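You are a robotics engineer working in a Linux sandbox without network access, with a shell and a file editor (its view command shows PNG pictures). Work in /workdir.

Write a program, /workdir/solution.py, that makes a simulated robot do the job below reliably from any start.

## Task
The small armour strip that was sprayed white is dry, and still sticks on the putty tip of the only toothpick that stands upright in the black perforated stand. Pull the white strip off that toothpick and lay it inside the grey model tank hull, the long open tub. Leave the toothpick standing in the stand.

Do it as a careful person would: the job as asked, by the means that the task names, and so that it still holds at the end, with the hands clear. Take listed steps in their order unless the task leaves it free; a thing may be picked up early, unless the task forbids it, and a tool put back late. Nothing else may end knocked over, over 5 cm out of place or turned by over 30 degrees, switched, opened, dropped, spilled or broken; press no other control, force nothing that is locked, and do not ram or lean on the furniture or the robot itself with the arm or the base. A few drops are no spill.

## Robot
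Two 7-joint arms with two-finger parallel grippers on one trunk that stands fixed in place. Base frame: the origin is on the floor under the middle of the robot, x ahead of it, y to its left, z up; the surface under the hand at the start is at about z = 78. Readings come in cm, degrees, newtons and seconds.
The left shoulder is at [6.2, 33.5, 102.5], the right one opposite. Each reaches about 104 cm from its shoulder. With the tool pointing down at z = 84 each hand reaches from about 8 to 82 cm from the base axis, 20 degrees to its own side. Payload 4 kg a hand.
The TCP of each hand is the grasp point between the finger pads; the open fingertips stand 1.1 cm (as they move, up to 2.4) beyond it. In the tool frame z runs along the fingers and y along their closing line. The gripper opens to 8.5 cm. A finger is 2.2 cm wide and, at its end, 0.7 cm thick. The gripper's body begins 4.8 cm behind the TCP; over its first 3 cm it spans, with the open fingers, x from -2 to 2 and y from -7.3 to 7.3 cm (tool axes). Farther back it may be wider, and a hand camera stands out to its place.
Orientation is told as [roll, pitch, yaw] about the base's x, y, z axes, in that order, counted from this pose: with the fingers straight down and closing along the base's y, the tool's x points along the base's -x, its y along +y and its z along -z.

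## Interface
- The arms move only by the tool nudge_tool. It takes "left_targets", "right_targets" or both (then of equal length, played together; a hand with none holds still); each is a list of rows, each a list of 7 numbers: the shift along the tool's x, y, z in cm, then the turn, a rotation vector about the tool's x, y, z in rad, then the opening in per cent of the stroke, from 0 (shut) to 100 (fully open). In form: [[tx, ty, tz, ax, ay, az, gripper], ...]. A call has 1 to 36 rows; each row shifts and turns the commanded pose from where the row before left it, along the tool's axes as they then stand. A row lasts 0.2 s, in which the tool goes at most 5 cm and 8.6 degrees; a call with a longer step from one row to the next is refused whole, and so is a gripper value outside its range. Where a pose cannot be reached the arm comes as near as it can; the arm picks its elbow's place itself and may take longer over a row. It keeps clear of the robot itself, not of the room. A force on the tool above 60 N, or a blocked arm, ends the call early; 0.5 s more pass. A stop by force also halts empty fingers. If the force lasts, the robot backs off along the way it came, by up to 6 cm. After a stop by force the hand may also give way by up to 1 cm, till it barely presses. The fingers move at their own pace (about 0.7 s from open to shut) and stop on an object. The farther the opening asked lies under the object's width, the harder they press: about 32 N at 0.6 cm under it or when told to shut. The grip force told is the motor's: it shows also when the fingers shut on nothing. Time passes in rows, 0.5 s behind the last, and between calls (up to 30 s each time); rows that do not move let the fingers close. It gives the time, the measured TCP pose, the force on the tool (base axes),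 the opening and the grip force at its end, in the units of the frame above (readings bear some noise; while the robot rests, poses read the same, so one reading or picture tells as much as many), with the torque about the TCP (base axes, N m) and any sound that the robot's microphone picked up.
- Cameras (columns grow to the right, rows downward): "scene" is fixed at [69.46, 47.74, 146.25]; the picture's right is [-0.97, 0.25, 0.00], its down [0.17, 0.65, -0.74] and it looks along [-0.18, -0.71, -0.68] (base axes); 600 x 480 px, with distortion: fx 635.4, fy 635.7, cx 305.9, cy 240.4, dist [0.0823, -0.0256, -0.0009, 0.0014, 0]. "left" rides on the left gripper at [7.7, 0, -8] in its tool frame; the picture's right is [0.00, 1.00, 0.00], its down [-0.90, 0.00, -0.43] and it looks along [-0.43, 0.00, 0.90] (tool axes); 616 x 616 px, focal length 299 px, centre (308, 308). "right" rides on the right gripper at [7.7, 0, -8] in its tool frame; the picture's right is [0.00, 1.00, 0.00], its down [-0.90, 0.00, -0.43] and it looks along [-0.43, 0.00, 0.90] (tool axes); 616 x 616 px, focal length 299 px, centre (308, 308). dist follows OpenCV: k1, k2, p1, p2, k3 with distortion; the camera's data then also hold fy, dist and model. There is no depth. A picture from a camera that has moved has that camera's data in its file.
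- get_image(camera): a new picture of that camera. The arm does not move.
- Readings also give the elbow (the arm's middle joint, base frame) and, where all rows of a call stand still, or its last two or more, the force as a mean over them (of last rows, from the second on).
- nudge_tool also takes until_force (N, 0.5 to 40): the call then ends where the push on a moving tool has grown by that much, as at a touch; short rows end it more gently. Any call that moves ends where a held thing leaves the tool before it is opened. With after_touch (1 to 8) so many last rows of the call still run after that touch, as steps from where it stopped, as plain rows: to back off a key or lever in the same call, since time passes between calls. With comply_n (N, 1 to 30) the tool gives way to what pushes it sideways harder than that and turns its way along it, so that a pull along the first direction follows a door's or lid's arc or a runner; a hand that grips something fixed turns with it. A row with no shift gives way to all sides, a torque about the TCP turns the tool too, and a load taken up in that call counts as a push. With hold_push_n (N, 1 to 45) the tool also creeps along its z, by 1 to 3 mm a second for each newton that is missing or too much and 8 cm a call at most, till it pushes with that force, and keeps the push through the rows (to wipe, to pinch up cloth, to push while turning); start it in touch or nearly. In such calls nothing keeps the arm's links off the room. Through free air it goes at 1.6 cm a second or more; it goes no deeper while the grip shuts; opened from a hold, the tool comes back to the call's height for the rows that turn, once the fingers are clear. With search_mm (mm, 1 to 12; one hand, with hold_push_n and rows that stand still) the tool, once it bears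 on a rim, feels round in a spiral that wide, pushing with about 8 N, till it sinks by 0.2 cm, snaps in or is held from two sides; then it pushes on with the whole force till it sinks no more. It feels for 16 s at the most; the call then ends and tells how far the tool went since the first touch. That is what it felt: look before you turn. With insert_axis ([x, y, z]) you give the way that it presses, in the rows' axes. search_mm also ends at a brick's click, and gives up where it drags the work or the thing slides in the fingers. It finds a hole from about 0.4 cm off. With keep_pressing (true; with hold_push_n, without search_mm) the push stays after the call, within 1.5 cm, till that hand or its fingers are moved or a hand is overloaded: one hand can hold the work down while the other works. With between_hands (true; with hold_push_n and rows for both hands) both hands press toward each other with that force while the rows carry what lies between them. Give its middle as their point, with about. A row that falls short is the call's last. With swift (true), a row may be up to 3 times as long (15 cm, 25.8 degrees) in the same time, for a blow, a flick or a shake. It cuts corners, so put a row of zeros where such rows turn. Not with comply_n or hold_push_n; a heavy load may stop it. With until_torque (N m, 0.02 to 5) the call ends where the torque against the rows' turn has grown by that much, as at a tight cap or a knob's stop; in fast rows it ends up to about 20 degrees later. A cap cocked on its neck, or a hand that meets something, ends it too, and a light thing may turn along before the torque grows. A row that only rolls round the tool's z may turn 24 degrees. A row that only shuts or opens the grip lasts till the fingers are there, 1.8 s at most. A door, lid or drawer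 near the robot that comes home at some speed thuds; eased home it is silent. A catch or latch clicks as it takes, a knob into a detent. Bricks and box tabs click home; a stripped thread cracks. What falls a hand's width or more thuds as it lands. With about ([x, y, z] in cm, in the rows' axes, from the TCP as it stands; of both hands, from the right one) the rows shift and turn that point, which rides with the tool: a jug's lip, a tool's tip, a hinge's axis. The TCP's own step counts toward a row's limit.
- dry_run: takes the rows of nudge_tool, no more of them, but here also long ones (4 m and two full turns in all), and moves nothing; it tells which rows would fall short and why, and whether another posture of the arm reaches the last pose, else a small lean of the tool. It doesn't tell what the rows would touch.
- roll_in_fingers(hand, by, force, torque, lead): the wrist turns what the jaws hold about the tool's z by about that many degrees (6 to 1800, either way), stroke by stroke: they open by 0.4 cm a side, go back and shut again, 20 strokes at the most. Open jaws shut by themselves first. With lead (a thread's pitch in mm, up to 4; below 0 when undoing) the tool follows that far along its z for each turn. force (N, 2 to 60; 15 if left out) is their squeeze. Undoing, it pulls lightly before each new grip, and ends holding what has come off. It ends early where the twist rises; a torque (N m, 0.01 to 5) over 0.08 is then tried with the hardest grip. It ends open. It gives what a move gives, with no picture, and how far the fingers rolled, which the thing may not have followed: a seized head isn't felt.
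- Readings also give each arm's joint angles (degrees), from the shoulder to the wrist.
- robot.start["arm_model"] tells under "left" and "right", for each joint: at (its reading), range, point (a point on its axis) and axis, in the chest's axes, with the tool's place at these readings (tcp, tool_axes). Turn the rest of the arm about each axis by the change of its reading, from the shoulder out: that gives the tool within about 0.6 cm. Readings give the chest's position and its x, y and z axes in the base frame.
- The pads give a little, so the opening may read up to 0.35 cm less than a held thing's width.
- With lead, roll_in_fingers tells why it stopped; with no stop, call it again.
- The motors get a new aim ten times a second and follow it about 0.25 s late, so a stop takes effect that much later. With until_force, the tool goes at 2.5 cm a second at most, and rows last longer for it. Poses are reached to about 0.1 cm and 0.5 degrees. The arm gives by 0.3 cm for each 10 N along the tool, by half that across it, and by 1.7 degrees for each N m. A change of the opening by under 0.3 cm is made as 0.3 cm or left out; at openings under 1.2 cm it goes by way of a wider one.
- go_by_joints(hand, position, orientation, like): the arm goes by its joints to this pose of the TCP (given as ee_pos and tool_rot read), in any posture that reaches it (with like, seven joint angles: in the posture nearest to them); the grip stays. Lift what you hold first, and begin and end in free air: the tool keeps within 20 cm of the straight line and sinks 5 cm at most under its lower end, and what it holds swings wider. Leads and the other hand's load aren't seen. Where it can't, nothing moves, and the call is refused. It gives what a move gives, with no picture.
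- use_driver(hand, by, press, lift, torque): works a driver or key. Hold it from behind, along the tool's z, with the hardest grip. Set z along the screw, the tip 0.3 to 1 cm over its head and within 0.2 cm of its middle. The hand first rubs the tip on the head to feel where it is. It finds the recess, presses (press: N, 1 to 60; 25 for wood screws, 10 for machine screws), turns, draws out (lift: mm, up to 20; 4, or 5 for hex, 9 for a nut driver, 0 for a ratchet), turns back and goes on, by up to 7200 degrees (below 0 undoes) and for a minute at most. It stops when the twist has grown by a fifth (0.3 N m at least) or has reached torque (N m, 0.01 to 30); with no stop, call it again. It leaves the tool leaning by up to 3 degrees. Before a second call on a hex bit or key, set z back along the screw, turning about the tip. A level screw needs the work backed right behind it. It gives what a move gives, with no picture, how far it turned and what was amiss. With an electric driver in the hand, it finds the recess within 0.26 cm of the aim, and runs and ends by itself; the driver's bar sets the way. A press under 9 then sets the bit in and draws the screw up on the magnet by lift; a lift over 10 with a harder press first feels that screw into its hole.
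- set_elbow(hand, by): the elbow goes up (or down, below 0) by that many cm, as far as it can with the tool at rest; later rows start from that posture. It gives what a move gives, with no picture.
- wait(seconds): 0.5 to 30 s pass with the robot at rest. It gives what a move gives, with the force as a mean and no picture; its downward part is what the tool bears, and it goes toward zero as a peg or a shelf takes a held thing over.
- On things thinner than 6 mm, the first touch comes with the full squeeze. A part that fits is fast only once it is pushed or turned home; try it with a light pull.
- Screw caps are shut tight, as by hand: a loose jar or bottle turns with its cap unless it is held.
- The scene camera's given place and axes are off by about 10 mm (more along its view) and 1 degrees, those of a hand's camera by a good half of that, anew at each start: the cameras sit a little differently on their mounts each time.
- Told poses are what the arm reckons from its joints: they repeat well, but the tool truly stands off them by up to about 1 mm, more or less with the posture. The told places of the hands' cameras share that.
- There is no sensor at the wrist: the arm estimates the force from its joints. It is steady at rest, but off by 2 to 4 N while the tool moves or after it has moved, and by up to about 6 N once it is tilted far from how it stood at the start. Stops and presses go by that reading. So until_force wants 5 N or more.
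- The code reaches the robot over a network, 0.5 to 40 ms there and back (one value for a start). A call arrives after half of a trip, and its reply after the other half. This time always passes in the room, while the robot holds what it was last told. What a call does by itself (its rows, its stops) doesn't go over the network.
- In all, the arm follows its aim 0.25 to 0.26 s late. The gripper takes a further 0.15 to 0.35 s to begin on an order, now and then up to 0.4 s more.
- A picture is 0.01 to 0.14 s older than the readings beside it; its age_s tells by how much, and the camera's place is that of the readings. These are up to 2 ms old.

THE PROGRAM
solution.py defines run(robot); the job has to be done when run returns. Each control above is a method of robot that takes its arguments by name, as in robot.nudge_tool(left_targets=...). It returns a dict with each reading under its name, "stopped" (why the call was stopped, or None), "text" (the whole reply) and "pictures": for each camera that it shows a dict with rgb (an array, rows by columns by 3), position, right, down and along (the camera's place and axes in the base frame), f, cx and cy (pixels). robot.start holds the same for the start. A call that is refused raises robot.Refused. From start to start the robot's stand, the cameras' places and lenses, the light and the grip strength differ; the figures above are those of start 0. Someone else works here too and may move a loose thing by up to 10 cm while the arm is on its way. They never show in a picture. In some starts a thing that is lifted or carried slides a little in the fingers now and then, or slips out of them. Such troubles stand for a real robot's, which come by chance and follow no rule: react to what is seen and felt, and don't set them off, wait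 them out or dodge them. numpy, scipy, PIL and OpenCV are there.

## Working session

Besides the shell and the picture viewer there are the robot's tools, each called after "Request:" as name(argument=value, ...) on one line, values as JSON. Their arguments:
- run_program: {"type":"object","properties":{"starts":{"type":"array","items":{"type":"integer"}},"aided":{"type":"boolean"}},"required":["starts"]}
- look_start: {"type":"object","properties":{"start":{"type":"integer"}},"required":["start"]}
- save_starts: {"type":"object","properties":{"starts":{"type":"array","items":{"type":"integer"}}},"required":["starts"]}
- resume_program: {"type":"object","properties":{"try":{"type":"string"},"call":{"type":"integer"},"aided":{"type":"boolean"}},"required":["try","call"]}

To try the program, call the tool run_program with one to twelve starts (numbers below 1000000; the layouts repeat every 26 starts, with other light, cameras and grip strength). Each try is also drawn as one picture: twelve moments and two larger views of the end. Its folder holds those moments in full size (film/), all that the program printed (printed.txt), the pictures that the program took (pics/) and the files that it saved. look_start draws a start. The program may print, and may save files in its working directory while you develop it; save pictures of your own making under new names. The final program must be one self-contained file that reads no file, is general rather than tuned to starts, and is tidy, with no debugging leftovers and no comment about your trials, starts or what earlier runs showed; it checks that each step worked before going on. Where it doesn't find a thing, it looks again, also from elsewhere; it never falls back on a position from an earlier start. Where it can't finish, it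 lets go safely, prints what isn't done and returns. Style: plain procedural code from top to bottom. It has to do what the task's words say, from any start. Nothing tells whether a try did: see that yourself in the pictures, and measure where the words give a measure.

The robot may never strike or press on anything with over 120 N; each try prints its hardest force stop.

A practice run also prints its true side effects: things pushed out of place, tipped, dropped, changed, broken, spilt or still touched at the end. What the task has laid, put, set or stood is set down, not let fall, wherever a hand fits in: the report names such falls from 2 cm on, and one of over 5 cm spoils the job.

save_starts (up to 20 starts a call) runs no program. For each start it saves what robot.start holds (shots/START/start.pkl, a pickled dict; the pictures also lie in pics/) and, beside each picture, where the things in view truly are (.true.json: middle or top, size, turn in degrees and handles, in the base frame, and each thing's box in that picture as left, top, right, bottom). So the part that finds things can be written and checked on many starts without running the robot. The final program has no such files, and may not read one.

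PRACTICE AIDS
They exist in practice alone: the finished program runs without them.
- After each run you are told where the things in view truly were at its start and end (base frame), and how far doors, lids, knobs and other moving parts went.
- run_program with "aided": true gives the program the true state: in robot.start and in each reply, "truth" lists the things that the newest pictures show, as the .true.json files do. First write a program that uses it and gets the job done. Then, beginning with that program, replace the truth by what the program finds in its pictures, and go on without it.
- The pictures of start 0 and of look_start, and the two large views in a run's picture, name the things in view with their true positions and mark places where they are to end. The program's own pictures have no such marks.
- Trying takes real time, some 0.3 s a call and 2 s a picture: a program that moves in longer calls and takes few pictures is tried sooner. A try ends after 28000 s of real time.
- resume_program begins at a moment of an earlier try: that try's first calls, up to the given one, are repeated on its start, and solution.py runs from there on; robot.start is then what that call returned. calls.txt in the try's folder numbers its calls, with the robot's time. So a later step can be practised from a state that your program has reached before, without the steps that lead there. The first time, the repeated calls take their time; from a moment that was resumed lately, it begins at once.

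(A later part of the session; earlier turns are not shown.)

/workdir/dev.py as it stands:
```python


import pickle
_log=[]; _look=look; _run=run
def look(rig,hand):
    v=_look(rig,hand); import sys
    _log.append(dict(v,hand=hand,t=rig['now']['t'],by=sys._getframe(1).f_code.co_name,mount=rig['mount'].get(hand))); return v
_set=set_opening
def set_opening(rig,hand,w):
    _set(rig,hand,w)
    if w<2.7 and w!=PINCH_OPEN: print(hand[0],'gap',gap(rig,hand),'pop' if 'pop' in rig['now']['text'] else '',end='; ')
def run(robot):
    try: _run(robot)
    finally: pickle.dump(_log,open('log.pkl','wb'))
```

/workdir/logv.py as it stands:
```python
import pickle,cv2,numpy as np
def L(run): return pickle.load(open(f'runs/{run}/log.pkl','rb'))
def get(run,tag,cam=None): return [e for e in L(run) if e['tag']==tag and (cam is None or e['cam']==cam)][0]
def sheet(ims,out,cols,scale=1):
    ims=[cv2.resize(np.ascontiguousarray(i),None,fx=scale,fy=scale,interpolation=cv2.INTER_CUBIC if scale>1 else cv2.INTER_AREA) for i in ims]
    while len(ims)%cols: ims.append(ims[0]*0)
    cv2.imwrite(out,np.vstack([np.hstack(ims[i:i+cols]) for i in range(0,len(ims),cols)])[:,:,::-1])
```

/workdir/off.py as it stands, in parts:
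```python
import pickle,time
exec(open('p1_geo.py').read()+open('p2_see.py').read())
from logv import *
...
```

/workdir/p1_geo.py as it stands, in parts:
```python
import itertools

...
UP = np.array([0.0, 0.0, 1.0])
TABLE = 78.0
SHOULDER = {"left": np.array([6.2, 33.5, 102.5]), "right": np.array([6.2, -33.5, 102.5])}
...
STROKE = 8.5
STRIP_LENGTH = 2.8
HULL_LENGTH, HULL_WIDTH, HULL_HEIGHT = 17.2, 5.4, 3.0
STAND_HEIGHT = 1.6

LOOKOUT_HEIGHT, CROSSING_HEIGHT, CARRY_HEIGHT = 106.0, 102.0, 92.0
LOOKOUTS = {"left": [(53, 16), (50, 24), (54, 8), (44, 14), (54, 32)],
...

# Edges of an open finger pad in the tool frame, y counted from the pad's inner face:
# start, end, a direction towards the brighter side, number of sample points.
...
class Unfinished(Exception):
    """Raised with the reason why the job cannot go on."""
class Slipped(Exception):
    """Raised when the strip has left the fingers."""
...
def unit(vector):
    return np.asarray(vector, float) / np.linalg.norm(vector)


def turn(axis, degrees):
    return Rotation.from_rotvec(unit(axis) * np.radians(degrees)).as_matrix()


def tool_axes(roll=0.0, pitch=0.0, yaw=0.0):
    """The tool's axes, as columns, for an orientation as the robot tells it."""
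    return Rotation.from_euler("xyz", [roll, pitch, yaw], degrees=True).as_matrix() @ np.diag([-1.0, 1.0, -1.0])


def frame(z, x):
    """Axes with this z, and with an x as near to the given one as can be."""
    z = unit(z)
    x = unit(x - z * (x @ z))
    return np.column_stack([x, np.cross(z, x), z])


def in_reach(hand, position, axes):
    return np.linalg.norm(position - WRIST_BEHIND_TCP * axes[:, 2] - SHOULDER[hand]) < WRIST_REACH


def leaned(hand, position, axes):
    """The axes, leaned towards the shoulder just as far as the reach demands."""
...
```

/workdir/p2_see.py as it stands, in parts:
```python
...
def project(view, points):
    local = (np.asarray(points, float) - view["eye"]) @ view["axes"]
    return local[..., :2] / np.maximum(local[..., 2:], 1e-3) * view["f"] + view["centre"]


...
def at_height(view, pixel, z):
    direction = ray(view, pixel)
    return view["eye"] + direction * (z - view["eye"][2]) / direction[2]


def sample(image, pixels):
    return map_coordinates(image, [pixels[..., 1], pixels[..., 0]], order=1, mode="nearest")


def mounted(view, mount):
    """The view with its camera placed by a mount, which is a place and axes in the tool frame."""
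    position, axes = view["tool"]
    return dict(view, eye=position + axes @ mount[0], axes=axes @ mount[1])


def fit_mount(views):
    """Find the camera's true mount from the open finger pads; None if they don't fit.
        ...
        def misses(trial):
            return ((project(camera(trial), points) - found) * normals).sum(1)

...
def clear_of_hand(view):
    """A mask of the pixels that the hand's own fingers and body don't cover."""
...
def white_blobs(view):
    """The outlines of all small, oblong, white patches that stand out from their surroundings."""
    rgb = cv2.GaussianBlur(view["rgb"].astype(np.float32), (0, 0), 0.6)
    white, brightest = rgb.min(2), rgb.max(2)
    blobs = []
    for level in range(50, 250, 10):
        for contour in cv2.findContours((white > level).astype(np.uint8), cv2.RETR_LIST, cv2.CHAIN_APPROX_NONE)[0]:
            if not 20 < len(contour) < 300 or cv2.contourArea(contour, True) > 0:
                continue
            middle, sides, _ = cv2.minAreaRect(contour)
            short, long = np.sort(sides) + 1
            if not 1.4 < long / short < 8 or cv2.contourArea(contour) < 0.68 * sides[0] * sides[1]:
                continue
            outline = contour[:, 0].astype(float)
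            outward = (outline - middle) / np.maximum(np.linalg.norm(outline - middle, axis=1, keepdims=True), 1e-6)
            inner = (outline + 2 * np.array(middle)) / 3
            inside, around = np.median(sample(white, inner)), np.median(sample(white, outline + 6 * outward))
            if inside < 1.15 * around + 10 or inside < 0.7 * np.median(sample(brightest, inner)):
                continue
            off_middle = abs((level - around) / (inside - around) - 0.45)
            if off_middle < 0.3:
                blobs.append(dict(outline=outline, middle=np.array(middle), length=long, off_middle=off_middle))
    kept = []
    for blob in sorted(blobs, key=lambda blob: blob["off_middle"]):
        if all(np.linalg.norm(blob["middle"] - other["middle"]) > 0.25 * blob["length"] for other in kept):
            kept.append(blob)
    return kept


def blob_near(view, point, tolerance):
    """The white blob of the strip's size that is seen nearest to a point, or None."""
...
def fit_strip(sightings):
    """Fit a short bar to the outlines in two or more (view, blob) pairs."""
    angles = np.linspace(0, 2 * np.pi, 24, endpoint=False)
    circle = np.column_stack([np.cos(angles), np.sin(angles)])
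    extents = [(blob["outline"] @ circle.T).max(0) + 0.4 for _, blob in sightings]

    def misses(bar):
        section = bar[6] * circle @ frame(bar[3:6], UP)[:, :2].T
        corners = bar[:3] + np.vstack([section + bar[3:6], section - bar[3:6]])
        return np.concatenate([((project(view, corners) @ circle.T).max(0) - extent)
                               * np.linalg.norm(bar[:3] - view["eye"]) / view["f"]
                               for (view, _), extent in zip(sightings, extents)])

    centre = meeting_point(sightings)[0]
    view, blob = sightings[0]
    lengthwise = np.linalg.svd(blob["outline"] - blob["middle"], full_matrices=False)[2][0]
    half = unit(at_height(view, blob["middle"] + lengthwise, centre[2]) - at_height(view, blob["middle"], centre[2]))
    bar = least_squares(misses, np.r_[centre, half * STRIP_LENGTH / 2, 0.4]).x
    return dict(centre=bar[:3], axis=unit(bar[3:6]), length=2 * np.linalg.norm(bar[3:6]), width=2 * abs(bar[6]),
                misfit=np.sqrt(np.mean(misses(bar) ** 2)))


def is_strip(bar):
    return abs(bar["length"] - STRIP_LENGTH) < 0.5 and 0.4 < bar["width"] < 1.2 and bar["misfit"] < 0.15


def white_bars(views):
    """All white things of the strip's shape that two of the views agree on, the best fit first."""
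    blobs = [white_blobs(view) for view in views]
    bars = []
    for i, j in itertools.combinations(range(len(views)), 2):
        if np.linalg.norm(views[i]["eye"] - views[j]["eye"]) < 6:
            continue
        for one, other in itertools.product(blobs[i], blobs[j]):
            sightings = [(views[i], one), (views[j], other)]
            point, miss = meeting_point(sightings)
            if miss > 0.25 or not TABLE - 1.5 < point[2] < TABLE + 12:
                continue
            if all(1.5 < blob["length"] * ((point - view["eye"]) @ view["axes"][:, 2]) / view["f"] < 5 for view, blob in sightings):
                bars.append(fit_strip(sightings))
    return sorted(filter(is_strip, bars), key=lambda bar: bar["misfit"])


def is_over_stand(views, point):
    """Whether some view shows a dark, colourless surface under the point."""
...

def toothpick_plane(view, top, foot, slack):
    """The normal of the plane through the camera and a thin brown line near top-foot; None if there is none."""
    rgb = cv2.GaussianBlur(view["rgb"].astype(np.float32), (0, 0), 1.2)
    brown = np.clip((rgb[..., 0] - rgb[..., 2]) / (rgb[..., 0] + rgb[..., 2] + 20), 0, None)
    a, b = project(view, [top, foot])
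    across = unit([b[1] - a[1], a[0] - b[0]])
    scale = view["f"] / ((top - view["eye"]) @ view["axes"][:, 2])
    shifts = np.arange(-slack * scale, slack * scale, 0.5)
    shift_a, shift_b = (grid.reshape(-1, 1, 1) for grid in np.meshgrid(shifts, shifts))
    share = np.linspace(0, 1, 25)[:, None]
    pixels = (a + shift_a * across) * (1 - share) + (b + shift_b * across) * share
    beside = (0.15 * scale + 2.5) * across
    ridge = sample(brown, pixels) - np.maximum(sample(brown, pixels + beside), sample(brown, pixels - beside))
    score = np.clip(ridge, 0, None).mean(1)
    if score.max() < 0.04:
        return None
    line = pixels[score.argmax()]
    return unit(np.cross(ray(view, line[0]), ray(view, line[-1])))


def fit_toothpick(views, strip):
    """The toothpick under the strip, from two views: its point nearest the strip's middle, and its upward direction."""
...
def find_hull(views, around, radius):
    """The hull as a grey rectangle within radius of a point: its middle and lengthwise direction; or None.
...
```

```bash
cd /workdir && cp solution.py good_v1.py && cat > t1.py <<'E'
from logv import *
np.set_printoptions(precision=2,suppress=True,linewidth=200)
ims=[]
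for r in ('014_start0','014_start1','014_start2'):
    l=L(r)
    for v in l[-2:]:
        print(r,v['by'],v['t'],v['tool'][0],v['tool'][1][:,2],v['gap']); ims.append(v['rgb'][200:450,100:520])
sheet(ims,'m1.png',2,1.6)
E
python3 t1.py; cat runs/014_start1/calls.txt | tail -12
```

```text
014_start0 lay_in_hull 68.9 [67.56 10.94 86.59] [ 0.21  0.07 -0.98] 2.77
014_start0 run 77.8 [66.55  9.91 86.3 ] [ 0.21  0.07 -0.98] 3.81
014_start1 lay_in_hull 70.1 [67.59 15.72 86.33] [ 0.31  0.11 -0.95] 2.75
014_start1 run 79.2 [66.01 14.6  86.31] [ 0.27  0.11 -0.96] 3.75
014_start2 lay_in_hull 68.7 [62.76 15.79 86.46] [ 0.21  0.04 -0.98] 2.76
014_start2 run 77.6 [61.68 14.88 86.4 ] [ 0.17  0.07 -0.98] 3.74
39 60.2 s nudge_tool
40 61.3 s nudge_tool
41 64.6 s nudge_tool
42 67.8 s nudge_tool
43 70.1 s nudge_tool
44 70.1 s get_image
45 71.3 s nudge_tool
46 74.7 s nudge_tool
47 75.6 s nudge_tool
48 77.3 s nudge_tool
49 79.2 s nudge_tool
50 79.2 s get_image
```

View /workdir/m1.png

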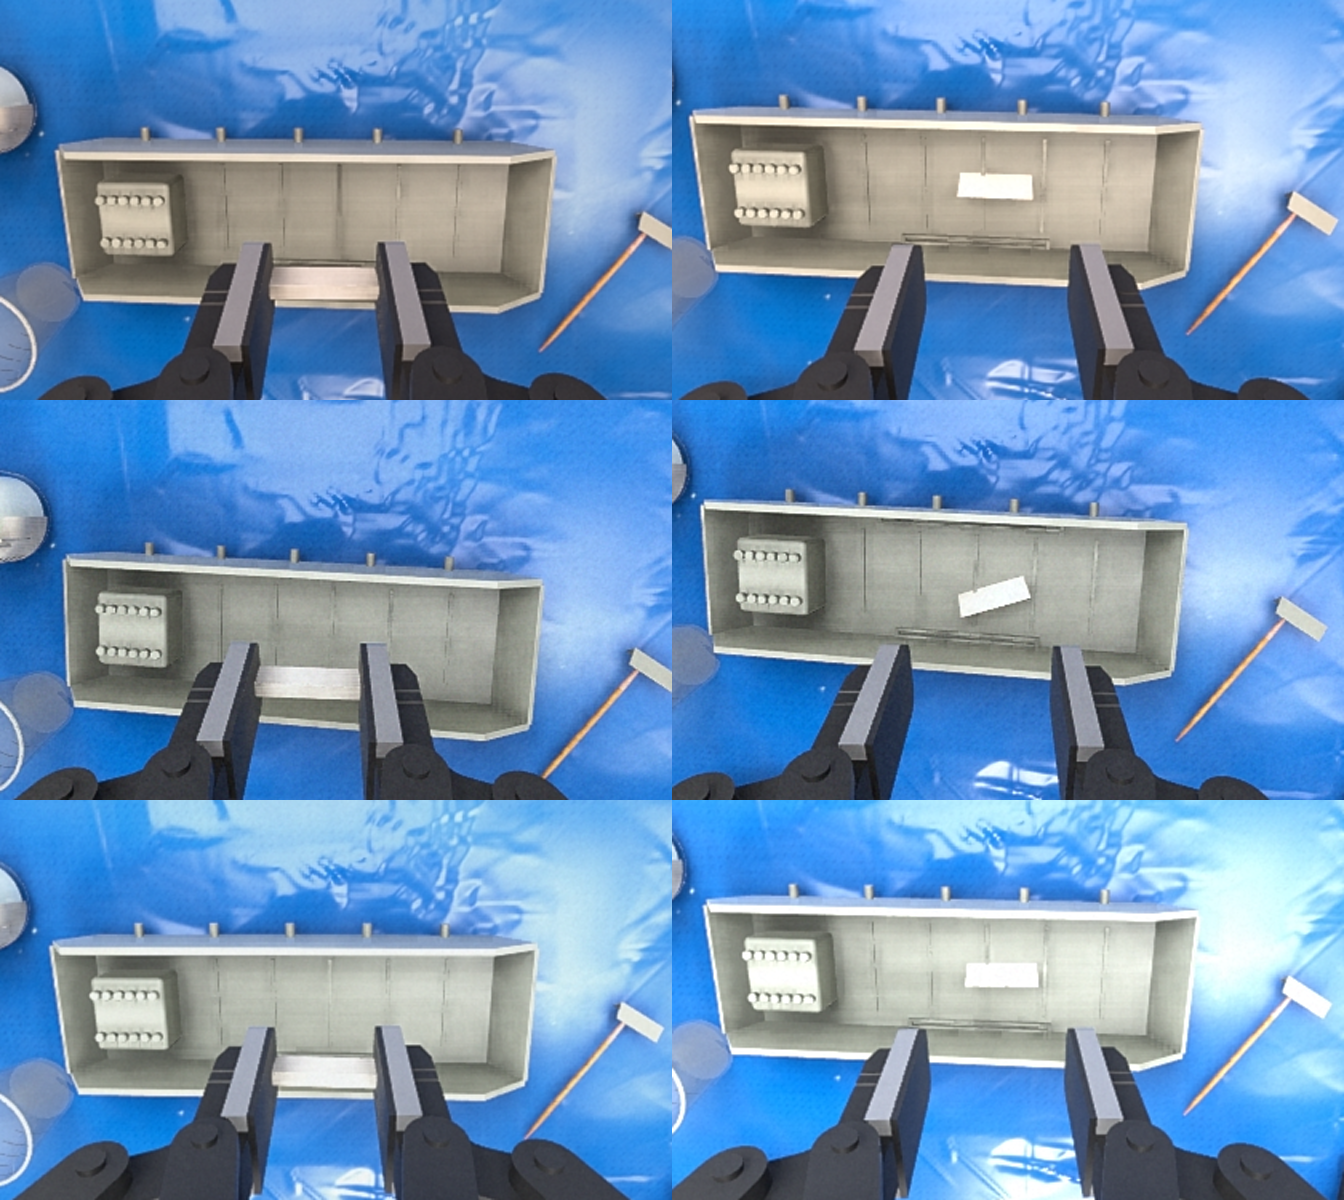

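```bash
cd /workdir && python3 - <<'E'
s=open('p1_geo.py').read()
i=s.index('LOOKOUT_HEIGHT, CROSSING'); j=s.index('# Edges of an open')
s=s[:i]+'''# The TCP's height for looking round, for crossing over tall things and for carrying the strip.
LOOKOUT_HEIGHT, CROSSING_HEIGHT, CARRY_HEIGHT = 106.0, 102.0, 92.0
# Places (x, y) from which each hand scans its side of the table, and its yaw there.
LOOKOUTS = {"left": [(53, 16), (50, 24), (54, 8), (44, 14), (54, 32)],
            "right": [(58, -30), (58, -18), (56, -6), (48, 6), (38, -4), (36, -18), (36, -32), (44, -44),
                      (58, -42), (68, -30), (66, -18), (60, -4), (50, 16)]}
LOOKOUT_YAW = {"left": 0, "right": -90}
LEFT_REST = (34, 42)

HOVER = 5.5                          # over the place of setting down or picking up
GRIP_DEPTH, PINCH_DEPTH = 1.85, 1.7  # how far beyond the TCP the strip and the toothpick are held
SQUEEZED = STRIP_LENGTH - 0.33       # the opening asked for to hold the strip by its ends
PINCH_OPEN = 2.0
TOUCH = 6.0                          # N

'''+s[j:]
open('p1_geo.py','w').write(s)

s=open('p2_see.py').read()
s=s.replace('''                misfit=np.sqrt(np.mean(misses(bar) ** 2)))''','''                misfit=np.sqrt(np.mean(misses(bar) ** 2)), sightings=sightings)''')
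s=s.replace('''    blobs = [white_blobs(view) for view in views]
    bars = []
    for i, j in itertools.combinations(range(len(views)), 2):
        if np.linalg.norm(views[i]["eye"] - views[j]["eye"]) < 6:
            continue
        for one, other in itertools.product(blobs[i], blobs[j]):
            sightings = [(views[i], one), (views[j], other)]
''','''    bars = []
    for first, second in itertools.combinations(views, 2):
        if np.linalg.norm(first["eye"] - second["eye"]) < 6:
            continue
        for one, other in itertools.product(white_blobs(first), white_blobs(second)):
            sightings = [(first, one), (second, other)]
''')
s=s.replace('''stand out from their surroundings."""
''','''stand out from their surroundings."""
    if "blobs" in view:
        return view["blobs"]
''').replace('''            kept.append(blob)
    return kept''','''            kept.append(blob)
    view["blobs"] = kept
    return kept''')
s=s.replace('''def toothpick_plane(''','''def shows_something_pale(views, point):
    """Whether most of the views that have the point in sight show something paler there than around it."""
    angles = np.linspace(0, 2 * np.pi, 16, endpoint=False)
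    circle = np.column_stack([np.cos(angles), np.sin(angles), np.zeros(16)])
    votes = []
    for view in views:
        inner, ring = project(view, point + 0.3 * circle), project(view, point + 2.0 * circle)
        if map_coordinates(clear_of_hand(view), ring.T[::-1], order=0).all():
            white = view["rgb"].min(2).astype(np.float32)
            votes.append(np.percentile(sample(white, inner), 75) > 1.15 * np.median(sample(white, ring)) + 20)
    return len(votes) > 0 and np.mean(votes) >= 0.5


def toothpick_plane(''')
s+='''

def is_inside(hull, point):
    offset = (point - hull["centre"]) * [1, 1, 0]
    along = offset @ hull["axis"]
    return abs(along) < HULL_LENGTH / 2 - 1 and np.linalg.norm(offset - along * hull["axis"]) < HULL_WIDTH / 2 - 0.2
'''
open('p2_see.py','w').write(s)
E
cat > p3_do.py <<'E'


# ---------------------------------------------------------------- moving and looking
# A rig is a dict of the robot, its latest readings and what has been learned in this run.

def pose(rig, hand):
    return np.array(rig["now"][hand + "_ee_pos"], float), tool_axes(*rig["now"][hand + "_tool_rot"])


def gap(rig, hand):
    return rig["now"][hand + "_finger_gap"]


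def holds_strip(rig):
    return rig["opening"]["right"] == SQUEEZED and SQUEEZED + 0.1 < gap(rig, "right") < STRIP_LENGTH + 0.4


def send(rig, hand, steps, **options):
    """Play rows of shift and turn at the hand's present opening; the reason for a stop, or None."""
    rows = [[*map(float, step), 100 * rig["opening"][hand] / STROKE] for step in steps]
    for first in range(0, len(rows), 36):
        rig["now"] = rig["robot"].nudge_tool(**{hand + "_targets": rows[first:first + 36]}, **options)
        if rig["now"]["stopped"]:
            break
    return rig["now"]["stopped"]


def move(rig, hand, target, axes=None, step=3.0, touch=None):
    """Go straight to a pose, or with touch only till that force is felt; whether something was touched."""
    position, present = pose(rig, hand)
    rotation = Rotation.from_matrix(present.T @ (present if axes is None else axes)).as_rotvec()
    shift = present.T @ (target - position)
    count = int(max(np.linalg.norm(shift) / step, np.degrees(np.linalg.norm(rotation)) / 7)) + 1
    steps = [[*Rotation.from_rotvec(-rotation * k / count).apply(shift / count), *rotation / count] for k in range(count)]
    stopped = send(rig, hand, steps + [np.zeros(6)], **({"until_force": touch} if touch else {}))
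    if stopped and "left the tool" in stopped:
        if hand == "right":
            raise Slipped()
        return move(rig, hand, target, axes, step, touch)
    if stopped and not touch:
        raise Unfinished(f"the {hand} arm was stopped ({stopped})")
    if not stopped and np.linalg.norm(pose(rig, hand)[0] - target) > 1.0:
        raise Unfinished(f"the {hand} hand can't reach {np.round(target, 1)}")
    return bool(stopped)


def move_leaning(rig, hand, target, axes):
    move(rig, hand, target, leaned(hand, target, axes))


def set_opening(rig, hand, width):
    rig["opening"][hand] = width
    send(rig, hand, [np.zeros(6)] * 4)


def back_out(rig, hand, distance):
    position, axes = pose(rig, hand)
    move(rig, hand, position - distance * axes[:, 2], step=1.0)


def rise(rig, hand, height):
    position, axes = pose(rig, hand)
    if position[2] < height - 0.5:
        move_leaning(rig, hand, np.append(position[:2], height), axes)


def go_to_lookout(rig, hand, x, y):
    move_leaning(rig, hand, np.array([x, y, LOOKOUT_HEIGHT]), tool_axes(yaw=LOOKOUT_YAW[hand]))


def as_view(rig, hand, picture):
    return dict(rgb=picture["rgb"], f=picture["f"], centre=np.array([picture["cx"], picture["cy"]]) - 0.5,
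                eye=np.array(picture["position"], float),
                axes=np.column_stack([picture["right"], picture["down"], picture["along"]]),
                tool=pose(rig, hand), gap=gap(rig, hand))


def look(rig, hand):
    view = as_view(rig, hand, rig["robot"].get_image(camera=hand)["pictures"][hand])
    return mounted(view, rig["mount"][hand]) if hand in rig["mount"] else view


# ---------------------------------------------------------------- surveying the table

def calibrate(rig, hand):
    """Find the hand camera's true mount; the views taken for it."""
    views = [as_view(rig, hand, rig["robot"].start["pictures"][hand])] if gap(rig, hand) > STROKE - 0.1 else []
    for spot in LOOKOUTS[hand][:5]:
        go_to_lookout(rig, hand, *spot)
        views.append(look(rig, hand))
        mount = fit_mount(views) if len(views) >= 3 else None
        if mount:
            rig["mount"][hand] = mount
            views = [mounted(view, mount) for view in views]
            rig["first views"] += views
            return views
    raise Unfinished(f"the {hand} camera doesn't show its finger pads clearly")


def search_hull(rig, views=()):
    """Find the hull with the left camera, from one lookout after another, and rest the left hand."""
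    middle = np.array([62.0, 5.0])
    hull = find_hull(views, middle, 35) if views else None
    for spot in LOOKOUTS["left"]:
        if hull:
            break
        go_to_lookout(rig, "left", *spot)
        hull = find_hull([look(rig, "left")], middle, 35)
    go_to_lookout(rig, "left", *LEFT_REST)
    if not hull:
        raise Unfinished("the tank hull wasn't found")
    return hull


def is_raised(strip):
    return strip["centre"][2] > TABLE + STAND_HEIGHT + 3


def search_strip(rig, views=()):
    """Find the strip with the right camera, from one lookout after another.

    It is on its toothpick over the stand or, once pulled, may lie where nothing pale was at first.
    """
    views, spots = list(views), list(LOOKOUTS["right"])
    while True:
        for bar in white_bars(views[-3:]):
            if is_raised(bar):
                if is_over_stand(views[-3:], bar["centre"]):
                    return bar
            elif (rig["pulled"] and not shows_something_pale(rig["first views"], bar["centre"])
                  and all(np.linalg.norm(bar["centre"] - other) > 2 for other in rig["ruled out"])):
                return bar
        if not spots:
            raise Unfinished("the white strip wasn't found")
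        go_to_lookout(rig, "right", *spots.pop(0))
        views.append(look(rig, "right"))


# ---------------------------------------------------------------- taking the strip off the toothpick

def leftward(strip, up):
    """The direction square to the strip and to up that points to the left arm's side."""
    side = unit(np.cross(up, strip["axis"]))
    return side * np.sign(side[1])


def grasp_pose(strip, toothpick):
    """The right hand's pose that takes the strip by its ends, slanted so that the left hand has room under it."""
    up = unit(toothpick["up"] - strip["axis"] * (strip["axis"] @ toothpick["up"]))
    slant = np.radians(35)
    axes = frame(leftward(strip, up) * np.sin(slant) - up * np.cos(slant), up)
    return strip["centre"] - GRIP_DEPTH * axes[:, 2], axes


def grip_on_toothpick(rig, strip):
    """Measure the strip and its toothpick from close by and grip the strip; both, or None if it didn't work."""
    views = []
    for swing in (35, -35):
        side = turn(UP, swing) @ leftward(strip, UP)
        position = strip["centre"] + 5 * UP + 4 * side
        if not views:
            move_leaning(rig, "right", np.append(position[:2], CROSSING_HEIGHT), frame(-UP, side))
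        move_leaning(rig, "right", position, frame(-UP, side))
        views.append(look(rig, "right"))
    sightings = [(view, blob_near(view, strip["centre"], 1.5)) for view in views]
    if any(blob is None for _, blob in sightings):
        return None
    strip = dict(fit_strip(sightings), axis=strip["axis"])
    toothpick = fit_toothpick(views, strip) if is_strip(strip) else None
    if not toothpick:
        return None

    position, axes = grasp_pose(strip, toothpick)
    move(rig, "right", position - 4 * axes[:, 2] + 2 * UP, axes)
    rig["opening"]["right"] = STRIP_LENGTH + 1.6
    move(rig, "right", position - 3 * axes[:, 2], axes)
    view = look(rig, "right")
    blob = blob_near(view, strip["centre"], 0.5)
    strip = fit_strip(sightings + [(view, blob)]) if blob else None
    if not strip or not is_strip(strip):
        return None

    move(rig, "right", *grasp_pose(strip, toothpick), step=1.0)
    set_opening(rig, "right", SQUEEZED)
    return (strip, toothpick) if holds_strip(rig) else None


def pinch_pose(strip, toothpick):
    """The left hand's pose that pinches the toothpick between the stand and the strip."""
    up, slant = toothpick["up"], np.radians(28)
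    for swing in range(46):
        axes = frame(-turn(up, swing) @ leftward(strip, up) * np.cos(slant) - up * np.sin(slant), up)
        position = toothpick["top"] - 2.7 * up - PINCH_DEPTH * axes[:, 2]
        if in_reach("left", position, axes):
            return position, axes
    raise Unfinished("the toothpick is out of the left hand's reach")


def sight_toothpick(rig, toothpick, slack):
    """The left camera's place and the normal of the plane in which it sees the toothpick, or None for that."""
    view = look(rig, "left")
    top, up = toothpick["top"], toothpick["up"]
    foot = top - up * (top[2] - TABLE - STAND_HEIGHT - 0.2) / up[2]
    return view["eye"], toothpick_plane(view, top - 1.2 * up, foot, slack)


def pinch_toothpick(rig, toothpick, position, axes):
    """Line the left fingers up with the toothpick by sight and pinch it."""
    for distance in (4.0, 5.5, 7.0):
        move(rig, "left", position - distance * axes[:, 2], axes, step=1.0)
        eye, normal = sight_toothpick(rig, toothpick, 0.9)
        if normal is None:
            continue
        sideways = normal @ (eye - position - PINCH_DEPTH * axes[:, 2]) / (normal @ axes[:, 1])
        aim = position + sideways * axes[:, 1]
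        move(rig, "left", aim - 3 * axes[:, 2], axes, step=1.0)
        if not move(rig, "left", aim, axes, step=0.5, touch=2 * TOUCH):
            set_opening(rig, "left", 0.0)
            if 0.08 < gap(rig, "left") < 0.5:
                return
            set_opening(rig, "left", PINCH_OPEN)
    raise Unfinished("the left hand couldn't get hold of the toothpick")


def pull_off(rig, strip, toothpick):
    """Hold the toothpick down with the left hand, pull the strip off with the right, and take the left hand away."""
    position, axes = pinch_pose(strip, toothpick)
    route = [(np.array([52.0, 8.0, LOOKOUT_HEIGHT]), tool_axes(yaw=80)),
             (np.array([position[0] - 12, position[1] + 22, LOOKOUT_HEIGHT - 2]), axes),
             (position - 14 * axes[:, 2] + 10 * UP, axes),
             (position - 7 * axes[:, 2], axes)]
    rig["opening"]["left"] = PINCH_OPEN
    for waypoint in route:
        move(rig, "left", *waypoint)
    pinch_toothpick(rig, toothpick, position, axes)

    rig["pulled"] = True
    gripped = pose(rig, "right")[0]
    with contextlib.suppress(Slipped):
        move(rig, "right", gripped + 0.7 * toothpick["up"], step=0.15)
        move(rig, "right", gripped + 3.0 * toothpick["up"], step=1.0)

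    set_opening(rig, "left", PINCH_OPEN)
    for distance in (5.0, 2.0):
        back_out(rig, "left", distance)
        rig["toothpick stands"] = sight_toothpick(rig, toothpick, 1.5)[1] is not None
        if rig["toothpick stands"]:
            break
    for waypoint in reversed(route):
        move(rig, "left", *waypoint)
    rig["opening"]["left"] = STROKE


# ---------------------------------------------------------------- picking up, carrying and laying

def downward_pose(spot, along):
    """The right hand's most upright pose that closes along a direction and has the TCP 1.4 cm behind a spot."""
    across = unit(np.cross(along, UP))
    across *= np.sign(across[0] + across[1])
    leans = sorted(itertools.product(range(-34, 35, 2), repeat=2), key=lambda lean: lean[0] ** 2 + 3 * lean[1] ** 2)
    for sideways, lengthwise in leans:
        axes = turn(np.cross(across, UP), sideways) @ turn(across, lengthwise) @ frame(-UP, across)
        position = spot - 1.4 * axes[:, 2]
        if in_reach("right", position + HOVER * UP, axes):
            return position, axes
    raise Unfinished(f"{np.round(spot, 1)} is out of the right hand's reach")


def pick_up(rig, strip):
    """Take a fallen strip by its ends from where it lies; whether that worked."""
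    position, axes = downward_pose(strip["centre"] + 0.6 * UP, strip["axis"])
    rig["opening"]["right"] = STRIP_LENGTH + 1.4
    move_leaning(rig, "right", np.append(position[:2], CROSSING_HEIGHT), axes)
    sightings = []
    for height in (2 * HOVER, HOVER):
        above = position + height * UP
        if move(rig, "right", above, leaned("right", above, axes), touch=TOUCH):
            return False
        view = look(rig, "right")
        sightings.append((view, blob_near(view, strip["centre"], 1.2)))
    sightings = [(view, blob) for view, blob in sightings if blob]
    strip_now = fit_strip(strip["sightings"] + sightings)
    if not sightings or not is_strip(strip_now):
        rig["ruled out"].append(strip["centre"])
        return False

    position, axes = downward_pose(strip_now["centre"] + 0.6 * UP, strip_now["axis"])
    for aside in (0.0, 0.7, -0.7):
        aim = position + aside * axes[:, 0]
        move(rig, "right", aim + 3 * UP, axes, step=1.0)
        move(rig, "right", aim - 1.2 * UP, axes, step=0.3, touch=TOUCH)
        reached = pose(rig, "right")[0]
        move(rig, "right", reached + 0.25 * UP)
        if reached[2] < position[2] + 0.3:
            set_opening(rig, "right", SQUEEZED)
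            if holds_strip(rig):
                move(rig, "right", reached + 3 * UP, step=0.5)
            return holds_strip(rig)
    return False


def laying_pose(hull):
    """The pose with the fingertips at the hull's floor, a little to the near side of its middle."""
    along = hull["axis"] * np.sign(hull["axis"] @ (hull["centre"] - SHOULDER["right"]))
    return downward_pose(hull["centre"] - 1.5 * along + 1.6 * UP, along)


def carry(rig, hull, height):
    """Raise the strip, turn the hand for laying it, and bring it up to the hull from the far side."""
    position, axes = laying_pose(hull)
    rise(rig, "right", height)
    start = pose(rig, "right")[0]
    move_leaning(rig, "right", start, axes)
    approach = position + [4.0, -8.0, 0.0] if height < CROSSING_HEIGHT else position
    move_leaning(rig, "right", np.append(approach[:2], height), axes)


def lay_in_hull(rig, hull):
    """Check the hull's place from just over it, set the strip down on its floor and let go; the hull as last seen."""
    for _ in range(5):
        position, axes = laying_pose(hull)
        move(rig, "right", position + HOVER * UP, axes)
        seen = find_hull([look(rig, "right")], hull["centre"], 13)
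        if not seen:
            rise(rig, "right", CARRY_HEIGHT + 4)
            seen = find_hull([look(rig, "right")], hull["centre"], 16)
            if not seen:
                raise Unfinished("the hull is no longer seen")
        shifted, hull = np.linalg.norm(seen["centre"] - hull["centre"]) > 1.5, seen
        if shifted:
            continue
        position, axes = laying_pose(hull)
        move(rig, "right", position + (HOVER - 1) * UP, axes)
        touched = move(rig, "right", position - 1.0 * UP, axes, step=0.4, touch=TOUCH)
        reached = pose(rig, "right")[0]
        if not holds_strip(rig):
            raise Slipped()
        if touched and reached[2] < position[2] + 1.0:
            move(rig, "right", reached + 0.15 * UP)
            set_opening(rig, "right", STRIP_LENGTH + 1.0)
            back_out(rig, "right", HOVER)
            return hull
    raise Unfinished("the strip couldn't be lowered to the hull's floor")


def lies_in_hull(rig, hull):
    """Whether the strip is seen on the hull's floor, from up to three places over it."""
    position, axes = laying_pose(hull)
    for along in (None, -4.0, 3.0):
        if along is not None:
            move_leaning(rig, "right", position + 9 * UP + along * axes[:, 1], axes)
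        view = look(rig, "right")
        blob = blob_near(view, position + GRIP_DEPTH * axes[:, 2], 3.0)
        seen = find_hull([view], hull["centre"], 13)
        if blob and seen and is_inside(seen, at_height(view, blob["middle"], TABLE + 0.6)):
            return True
    return False


def clear_right_hand(rig):
    """Take the empty right hand up from wherever it is, and open it."""
    set_opening(rig, "right", max(rig["opening"]["right"], STRIP_LENGTH + 1.0))
    if pose(rig, "right")[0][2] < TABLE + 8:
        back_out(rig, "right", 4.0)
    rise(rig, "right", CROSSING_HEIGHT)
    rig["opening"]["right"] = STROKE


def let_go(rig):
    """Free both hands; a strip that is being carried is first set down."""
    failures = (Unfinished, Slipped, rig["robot"].Refused)
    with contextlib.suppress(*failures):
        if pose(rig, "left")[0][2] < CARRY_HEIGHT:
            set_opening(rig, "left", PINCH_OPEN)
            back_out(rig, "left", 6.0)
    with contextlib.suppress(*failures):
        if rig["pulled"] and holds_strip(rig):
            beside = pose(rig, "right")[0] + [0.0, 4.0, 0.0]
            move(rig, "right", beside, touch=TOUCH)
            move(rig, "right", np.append(beside[:2], TABLE + 1), step=0.5, touch=TOUCH)
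    with contextlib.suppress(*failures):
        clear_right_hand(rig)


# ---------------------------------------------------------------- the job

def move_strip_to_hull(rig):
    hull = search_hull(rig, calibrate(rig, "left"))
    views = calibrate(rig, "right")
    for _ in range(6):
        with contextlib.suppress(Slipped):
            strip = search_strip(rig, views)
            if is_raised(strip):
                gripped = grip_on_toothpick(rig, strip)
                if gripped:
                    pull_off(rig, *gripped)
            elif rig["laid"] and is_inside(hull, strip["centre"]):
                return
            else:
                pick_up(rig, strip)
            if rig["pulled"]:
                hull = search_hull(rig)
            if holds_strip(rig):
                carry(rig, hull, CARRY_HEIGHT if is_raised(strip) else CROSSING_HEIGHT)
                hull = lay_in_hull(rig, hull)
                rig["laid"] = True
                if lies_in_hull(rig, hull):
                    rise(rig, "right", CARRY_HEIGHT)
                    return
        clear_right_hand(rig)
        views = []
    raise Unfinished("the strip couldn't be brought into the hull in six attempts")


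def run(robot):
    rig = {"robot": robot, "now": robot.start, "opening": {"left": STROKE, "right": STROKE}, "mount": {},
           "first views": [], "ruled out": [], "pulled": False, "laid": False, "toothpick stands": True}
    try:
        move_strip_to_hull(rig)
        print("The strip lies in the hull.")
    except (Unfinished, robot.Refused) as reason:
        let_go(rig)
        state = ("was let go in the hull, but isn't seen there" if rig["laid"]
                 else "isn't in the hull" if rig["pulled"] else "is still on its toothpick")
        print(f"Not done: the strip {state}; {reason}.")
    if not rig["toothpick stands"]:
        print("Not done: the toothpick wasn't seen standing after the pull.")
E
sed -i 's/^import itertools/import contextlib\nimport itertools/' p1_geo.py
cat >> dev.py <<'E'
_ss=search_strip
def search_strip(rig,views=()):
    if rig['pulled']: print('\nLOST',rig['now']['t'],pose(rig,'right')[0],end=' ')
    b=_ss(rig,views)
    if rig['pulled']: print('found',rig['now']['t'],b['centre'].round(1),b['axis'].round(2),round(b['length'],2),end='; ')
    return b
_mv=move
def move(rig,hand,*a,**k):
    r=_mv(rig,hand,*a,**k)
    if k.get('touch') and hand=='right' and r: print('touch',round(pose(rig,hand)[0][2],2),end='; ')
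    return r
E
cat p1_geo.py p2_see.py p3_do.py dev.py > solution.py && python3 -c "import solution"
```

```text
(no output)
```

Request:
run_program(starts=[9,6])

```text
start 9: the program ran to its end; ended at 114 s after 81 calls; force stops 1, the hardest at 79 N; side effects: none; picture: runs/015_start9/film.png
truly, at the start (base frame, cm): toothpick with putty middle [74.5, -21.9, 81.3], turned -10.0 degrees; airbrush needle stop middle [54.5, -10.5, 93.9], turned to 0.0 degrees (shut 0.0, open 270.0); airbrush trigger middle [60.5, -4.7, 92.0], turned to -0.0 degrees (shut 0.0, open 22.0); airbrush middle [59.1, -5.5, 90.8], turned -134.0 degrees; model stowage box middle [56.0, 20.0, 79.0], turned -80.0 degrees; braided air hose middle [57.3, -33.0, 79.9]; long side armour plate middle [55.3, 26.9, 78.2], turned -84.0 degrees; mixing cup middle [64.0, 23.5, 80.0], turned -90.0 degrees; mixing cup middle [63.0, 29.5, 80.0], turned -90.0 degrees; model tank hull middle [68.0, 12.4, 79.6], turned -90.0 degrees; short side armour plate middle [56.3, 34.7, 78.2], turned -98.0 degrees; airbrush cup lid middle [63.0, -22.5, 78.5], turned -90.0 degrees; toothpick with putty middle [64.9, 1.1, 78.3], turned 59.0 degrees; paint jar cap middle [72.0, 24.5, 82.6], turned -98.0 degrees; airbrush holder middle [57.7, -8.6, 85.2], turned -90.0 degrees; small bent armour plate middle [67.4, -0.9, 78.5], turned 59.0 degrees
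truly, at the end (base frame, cm): toothpick with putty middle [74.4, -21.8, 81.3], turned -19.0 degrees; compressor switch middle [71.1, -65.4, 99.5], turned to 12.0 degrees (shut -12.0, open 12.0); pressure knob middle [64.5, -63.0, 91.6], turned to 150.0 degrees (shut 0.0, open 300.0); air compressor middle [78.2, -63.8, 94.2], turned -90.0 degrees; tank drain lever middle [69.8, -70.8, 86.4], turned to 0.0 degrees (shut 0.0, open 90.0); plastic test spoon middle [73.3, -49.9, 78.4], turned -2.0 degrees; sanding stick middle [58.5, -67.0, 78.3], turned -92.0 degrees; sanding stick middle [55.5, -67.4, 78.3], turned -90.0 degrees; plastic test spoon middle [73.3, -44.9, 78.4], turned 2.0 degrees; sanding stick middle [52.5, -67.8, 78.3], turned -88.0 degrees; sponge middle [69.0, -79.0, 79.6]; shaker cup middle [89.0, -44.0, 84.7], slid to -0.0 (shut 0.0, open 0.4); spray-out pot middle [73.0, -33.0, 82.3], turned -90.0 degrees; paint shaker middle [89.0, -44.0, 80.9], turned -90.0 degrees; braided air hose middle [57.3, -33.0, 79.9]; model tank turret middle [57.9, 47.5, 79.6], turned -42.0 degrees
truly, parts that move: airbrush needle stop turns from 0 (shut) to 270 (open) degrees: 0 at the start, 0 to 0 on the way, 0 at the end; airbrush trigger turns from 0 (shut) to 22 (open) degrees: -0 at the start, -0 to -0 on the way, -0 at the end; pressure knob turns from 0 (shut) to 300 (open) degrees: 150 at the start, 150 to 150 on the way, 150 at the end; turntable platter turns from 0 (shut) to 360 (open) degrees: 0 at the start, 0 to 0 on the way, 0 at the end; extractor switch turns from -12 (shut) to 12 (open) degrees: -12 at the start, -12 to -12 on the way, -12 at the end; tank drain lever turns from 0 (shut) to 90 (open) degrees: 0 at the start, 0 to 0 on the way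, 0 at the end; shaker cup slides from 0 (shut) to 4 (open) mm: -0 at the start, -0 to -0 on the way, -0 at the end; compressor switch turns from -12 (shut) to 12 (open) degrees: 12 at the start, 12 to 12 on the way, 12 at the end
r gap 2.75 ; l gap 0.19 ; touch 81.06; 
LOST 86.4 [ 67.72   7.45 102.04] found 106.7 [ 64.9 -62.   84.3] [ 0.11 -0.1   0.99] 2.63; Not done: the strip was let go in the hull, but isn't seen there; the right arm was stopped (stopped in row 5 (right hand): the force on the tool passed its limit at 79 N (the readings are from after the stop); the commanded pose is now the measured one).

start 6: the program ran to its end; ended at 81 s after 52 calls; force stops 0; side effects: none; picture: runs/015_start6/film.png
truly, at the start (base frame, cm): toothpick with putty middle [74.5, -21.9, 81.3], turned -10.0 degrees; model stowage box middle [56.0, 20.0, 79.0], turned -80.0 degrees; airbrush trigger middle [60.5, -4.7, 92.0], turned to -0.0 degrees (shut 0.0, open 22.0); long side armour plate middle [55.3, 26.9, 78.2], turned -84.0 degrees; airbrush middle [59.1, -5.5, 90.8], turned -134.0 degrees; mixing cup middle [64.0, 23.5, 80.0], turned -90.0 degrees; airbrush needle stop middle [54.5, -10.5, 93.9], turned to 0.0 degrees (shut 0.0, open 270.0); mixing cup middle [63.0, 29.5, 80.0], turned -90.0 degrees; paint jar cap middle [72.0, 24.5, 82.6], turned -98.0 degrees; model tank hull middle [68.0, 12.4, 79.6], turned -90.0 degrees; short side armour plate middle [56.3, 34.7, 78.2], turned -98.0 degrees; paint jar middle [72.0, 24.5, 80.5], turned -98.0 degrees; mixing cup middle [64.5, 35.5, 80.0], turned -90.0 degrees; braided air hose middle [57.3, -33.0, 79.9]; paint jar cap middle [73.2, 30.3, 82.6], turned -86.0 degrees; toothpick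 with putty middle [64.9, 1.1, 78.3], turned 59.0 degrees
truly, at the end (base frame, cm): toothpick with putty middle [74.5, -21.9, 81.3], turned -11.0 degrees; painted armour strip middle [68.1, 10.5, 78.5], turned -89.0 degrees; model tank hull middle [68.1, 12.5, 79.6], turned -90.0 degrees; airbrush trigger middle [60.5, -4.7, 92.0], turned to -0.0 degrees (shut 0.0, open 22.0); airbrush middle [59.1, -5.5, 90.8], turned -134.0 degrees; toothpick with putty middle [64.9, 1.1, 78.3], turned 59.0 degrees; small bent armour plate middle [67.4, -0.9, 78.5], turned 59.0 degrees; paint jar cap middle [72.0, 24.5, 82.6], turned -98.0 degrees; mixing cup middle [64.0, 23.5, 80.0], turned -90.0 degrees; paint jar middle [72.0, 24.5, 80.5], turned -98.0 degrees; model stowage box middle [56.0, 20.0, 79.0], turned -80.0 degrees; paint jar cap middle [73.2, 30.3, 82.6], turned -86.0 degrees; mixing cup middle [63.0, 29.5, 80.0], turned -90.0 degrees; airbrush needle stop middle [54.5, -10.5, 93.9], turned to 0.0 degrees (shut 0.0, open 270.0); paint jar middle [73.2, 30.3, 80.5], turned -86.0 degrees; long side armour plate middle [55.3, 26.9, 78.2], turned -84.0 degrees
truly, parts that move: airbrush trigger turns from 0 (shut) to 22 (open) degrees: -0 at the start, -0 to -0 on the way, -0 at the end; airbrush needle stop turns from 0 (shut) to 270 (open) degrees: 0 at the start, 0 to 0 on the way, 0 at the end; pressure knob turns from 0 (shut) to 300 (open) degrees: 150 at the start, 150 to 150 on the way, 150 at the end; turntable platter turns from 0 (shut) to 360 (open) degrees: 0 at the start, 0 to 0 on the way, 0 at the end; extractor switch turns from -12 (shut) to 12 (open) degrees: -12 at the start, -12 to -12 on the way, -12 at the end
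r gap 2.76 ; l gap 0.2 ; touch 81.04; The strip lies in the hull.
```

```bash
cd /workdir && cat > t1.py <<'E'
from logv import *
l=L('015_start9'); print([(v['by'][:6],v['t']) for v in l])
ims=[v['rgb'][130:430,100:520] for v in l if v['by'] in('lies_in_hull',)]
ims+=[v['rgb'][::2,::2][:300] for v in l if v['by']=='search_strip'][1:5]
ims=[np.pad(i,((0,300-i.shape[0]),(0,420-i.shape[1]),(0,0))) for i in ims][:6]
sheet(ims,'m1.png',3,1.15)
E
python3 t1.py
```

```text
[('calibr', 1.6), ('calibr', 2.9), ('calibr', 10.1), ('calibr', 11.8), ('grip_o', 16.0), ('grip_o', 18.9), ('grip_o', 22.7), ('sight_', 37.2), ('sight_', 48.8), ('search', 59.1), ('lay_in', 71.3), ('lies_i', 80.2), ('lies_i', 81.5), ('lies_i', 83.1), ('search', 89.9), ('search', 91.6), ('search', 93.5), ('search', 95.5), ('search', 97.3), ('search', 99.2), ('search', 101.0), ('search', 102.8), ('search', 104.7), ('search', 106.7)]
```

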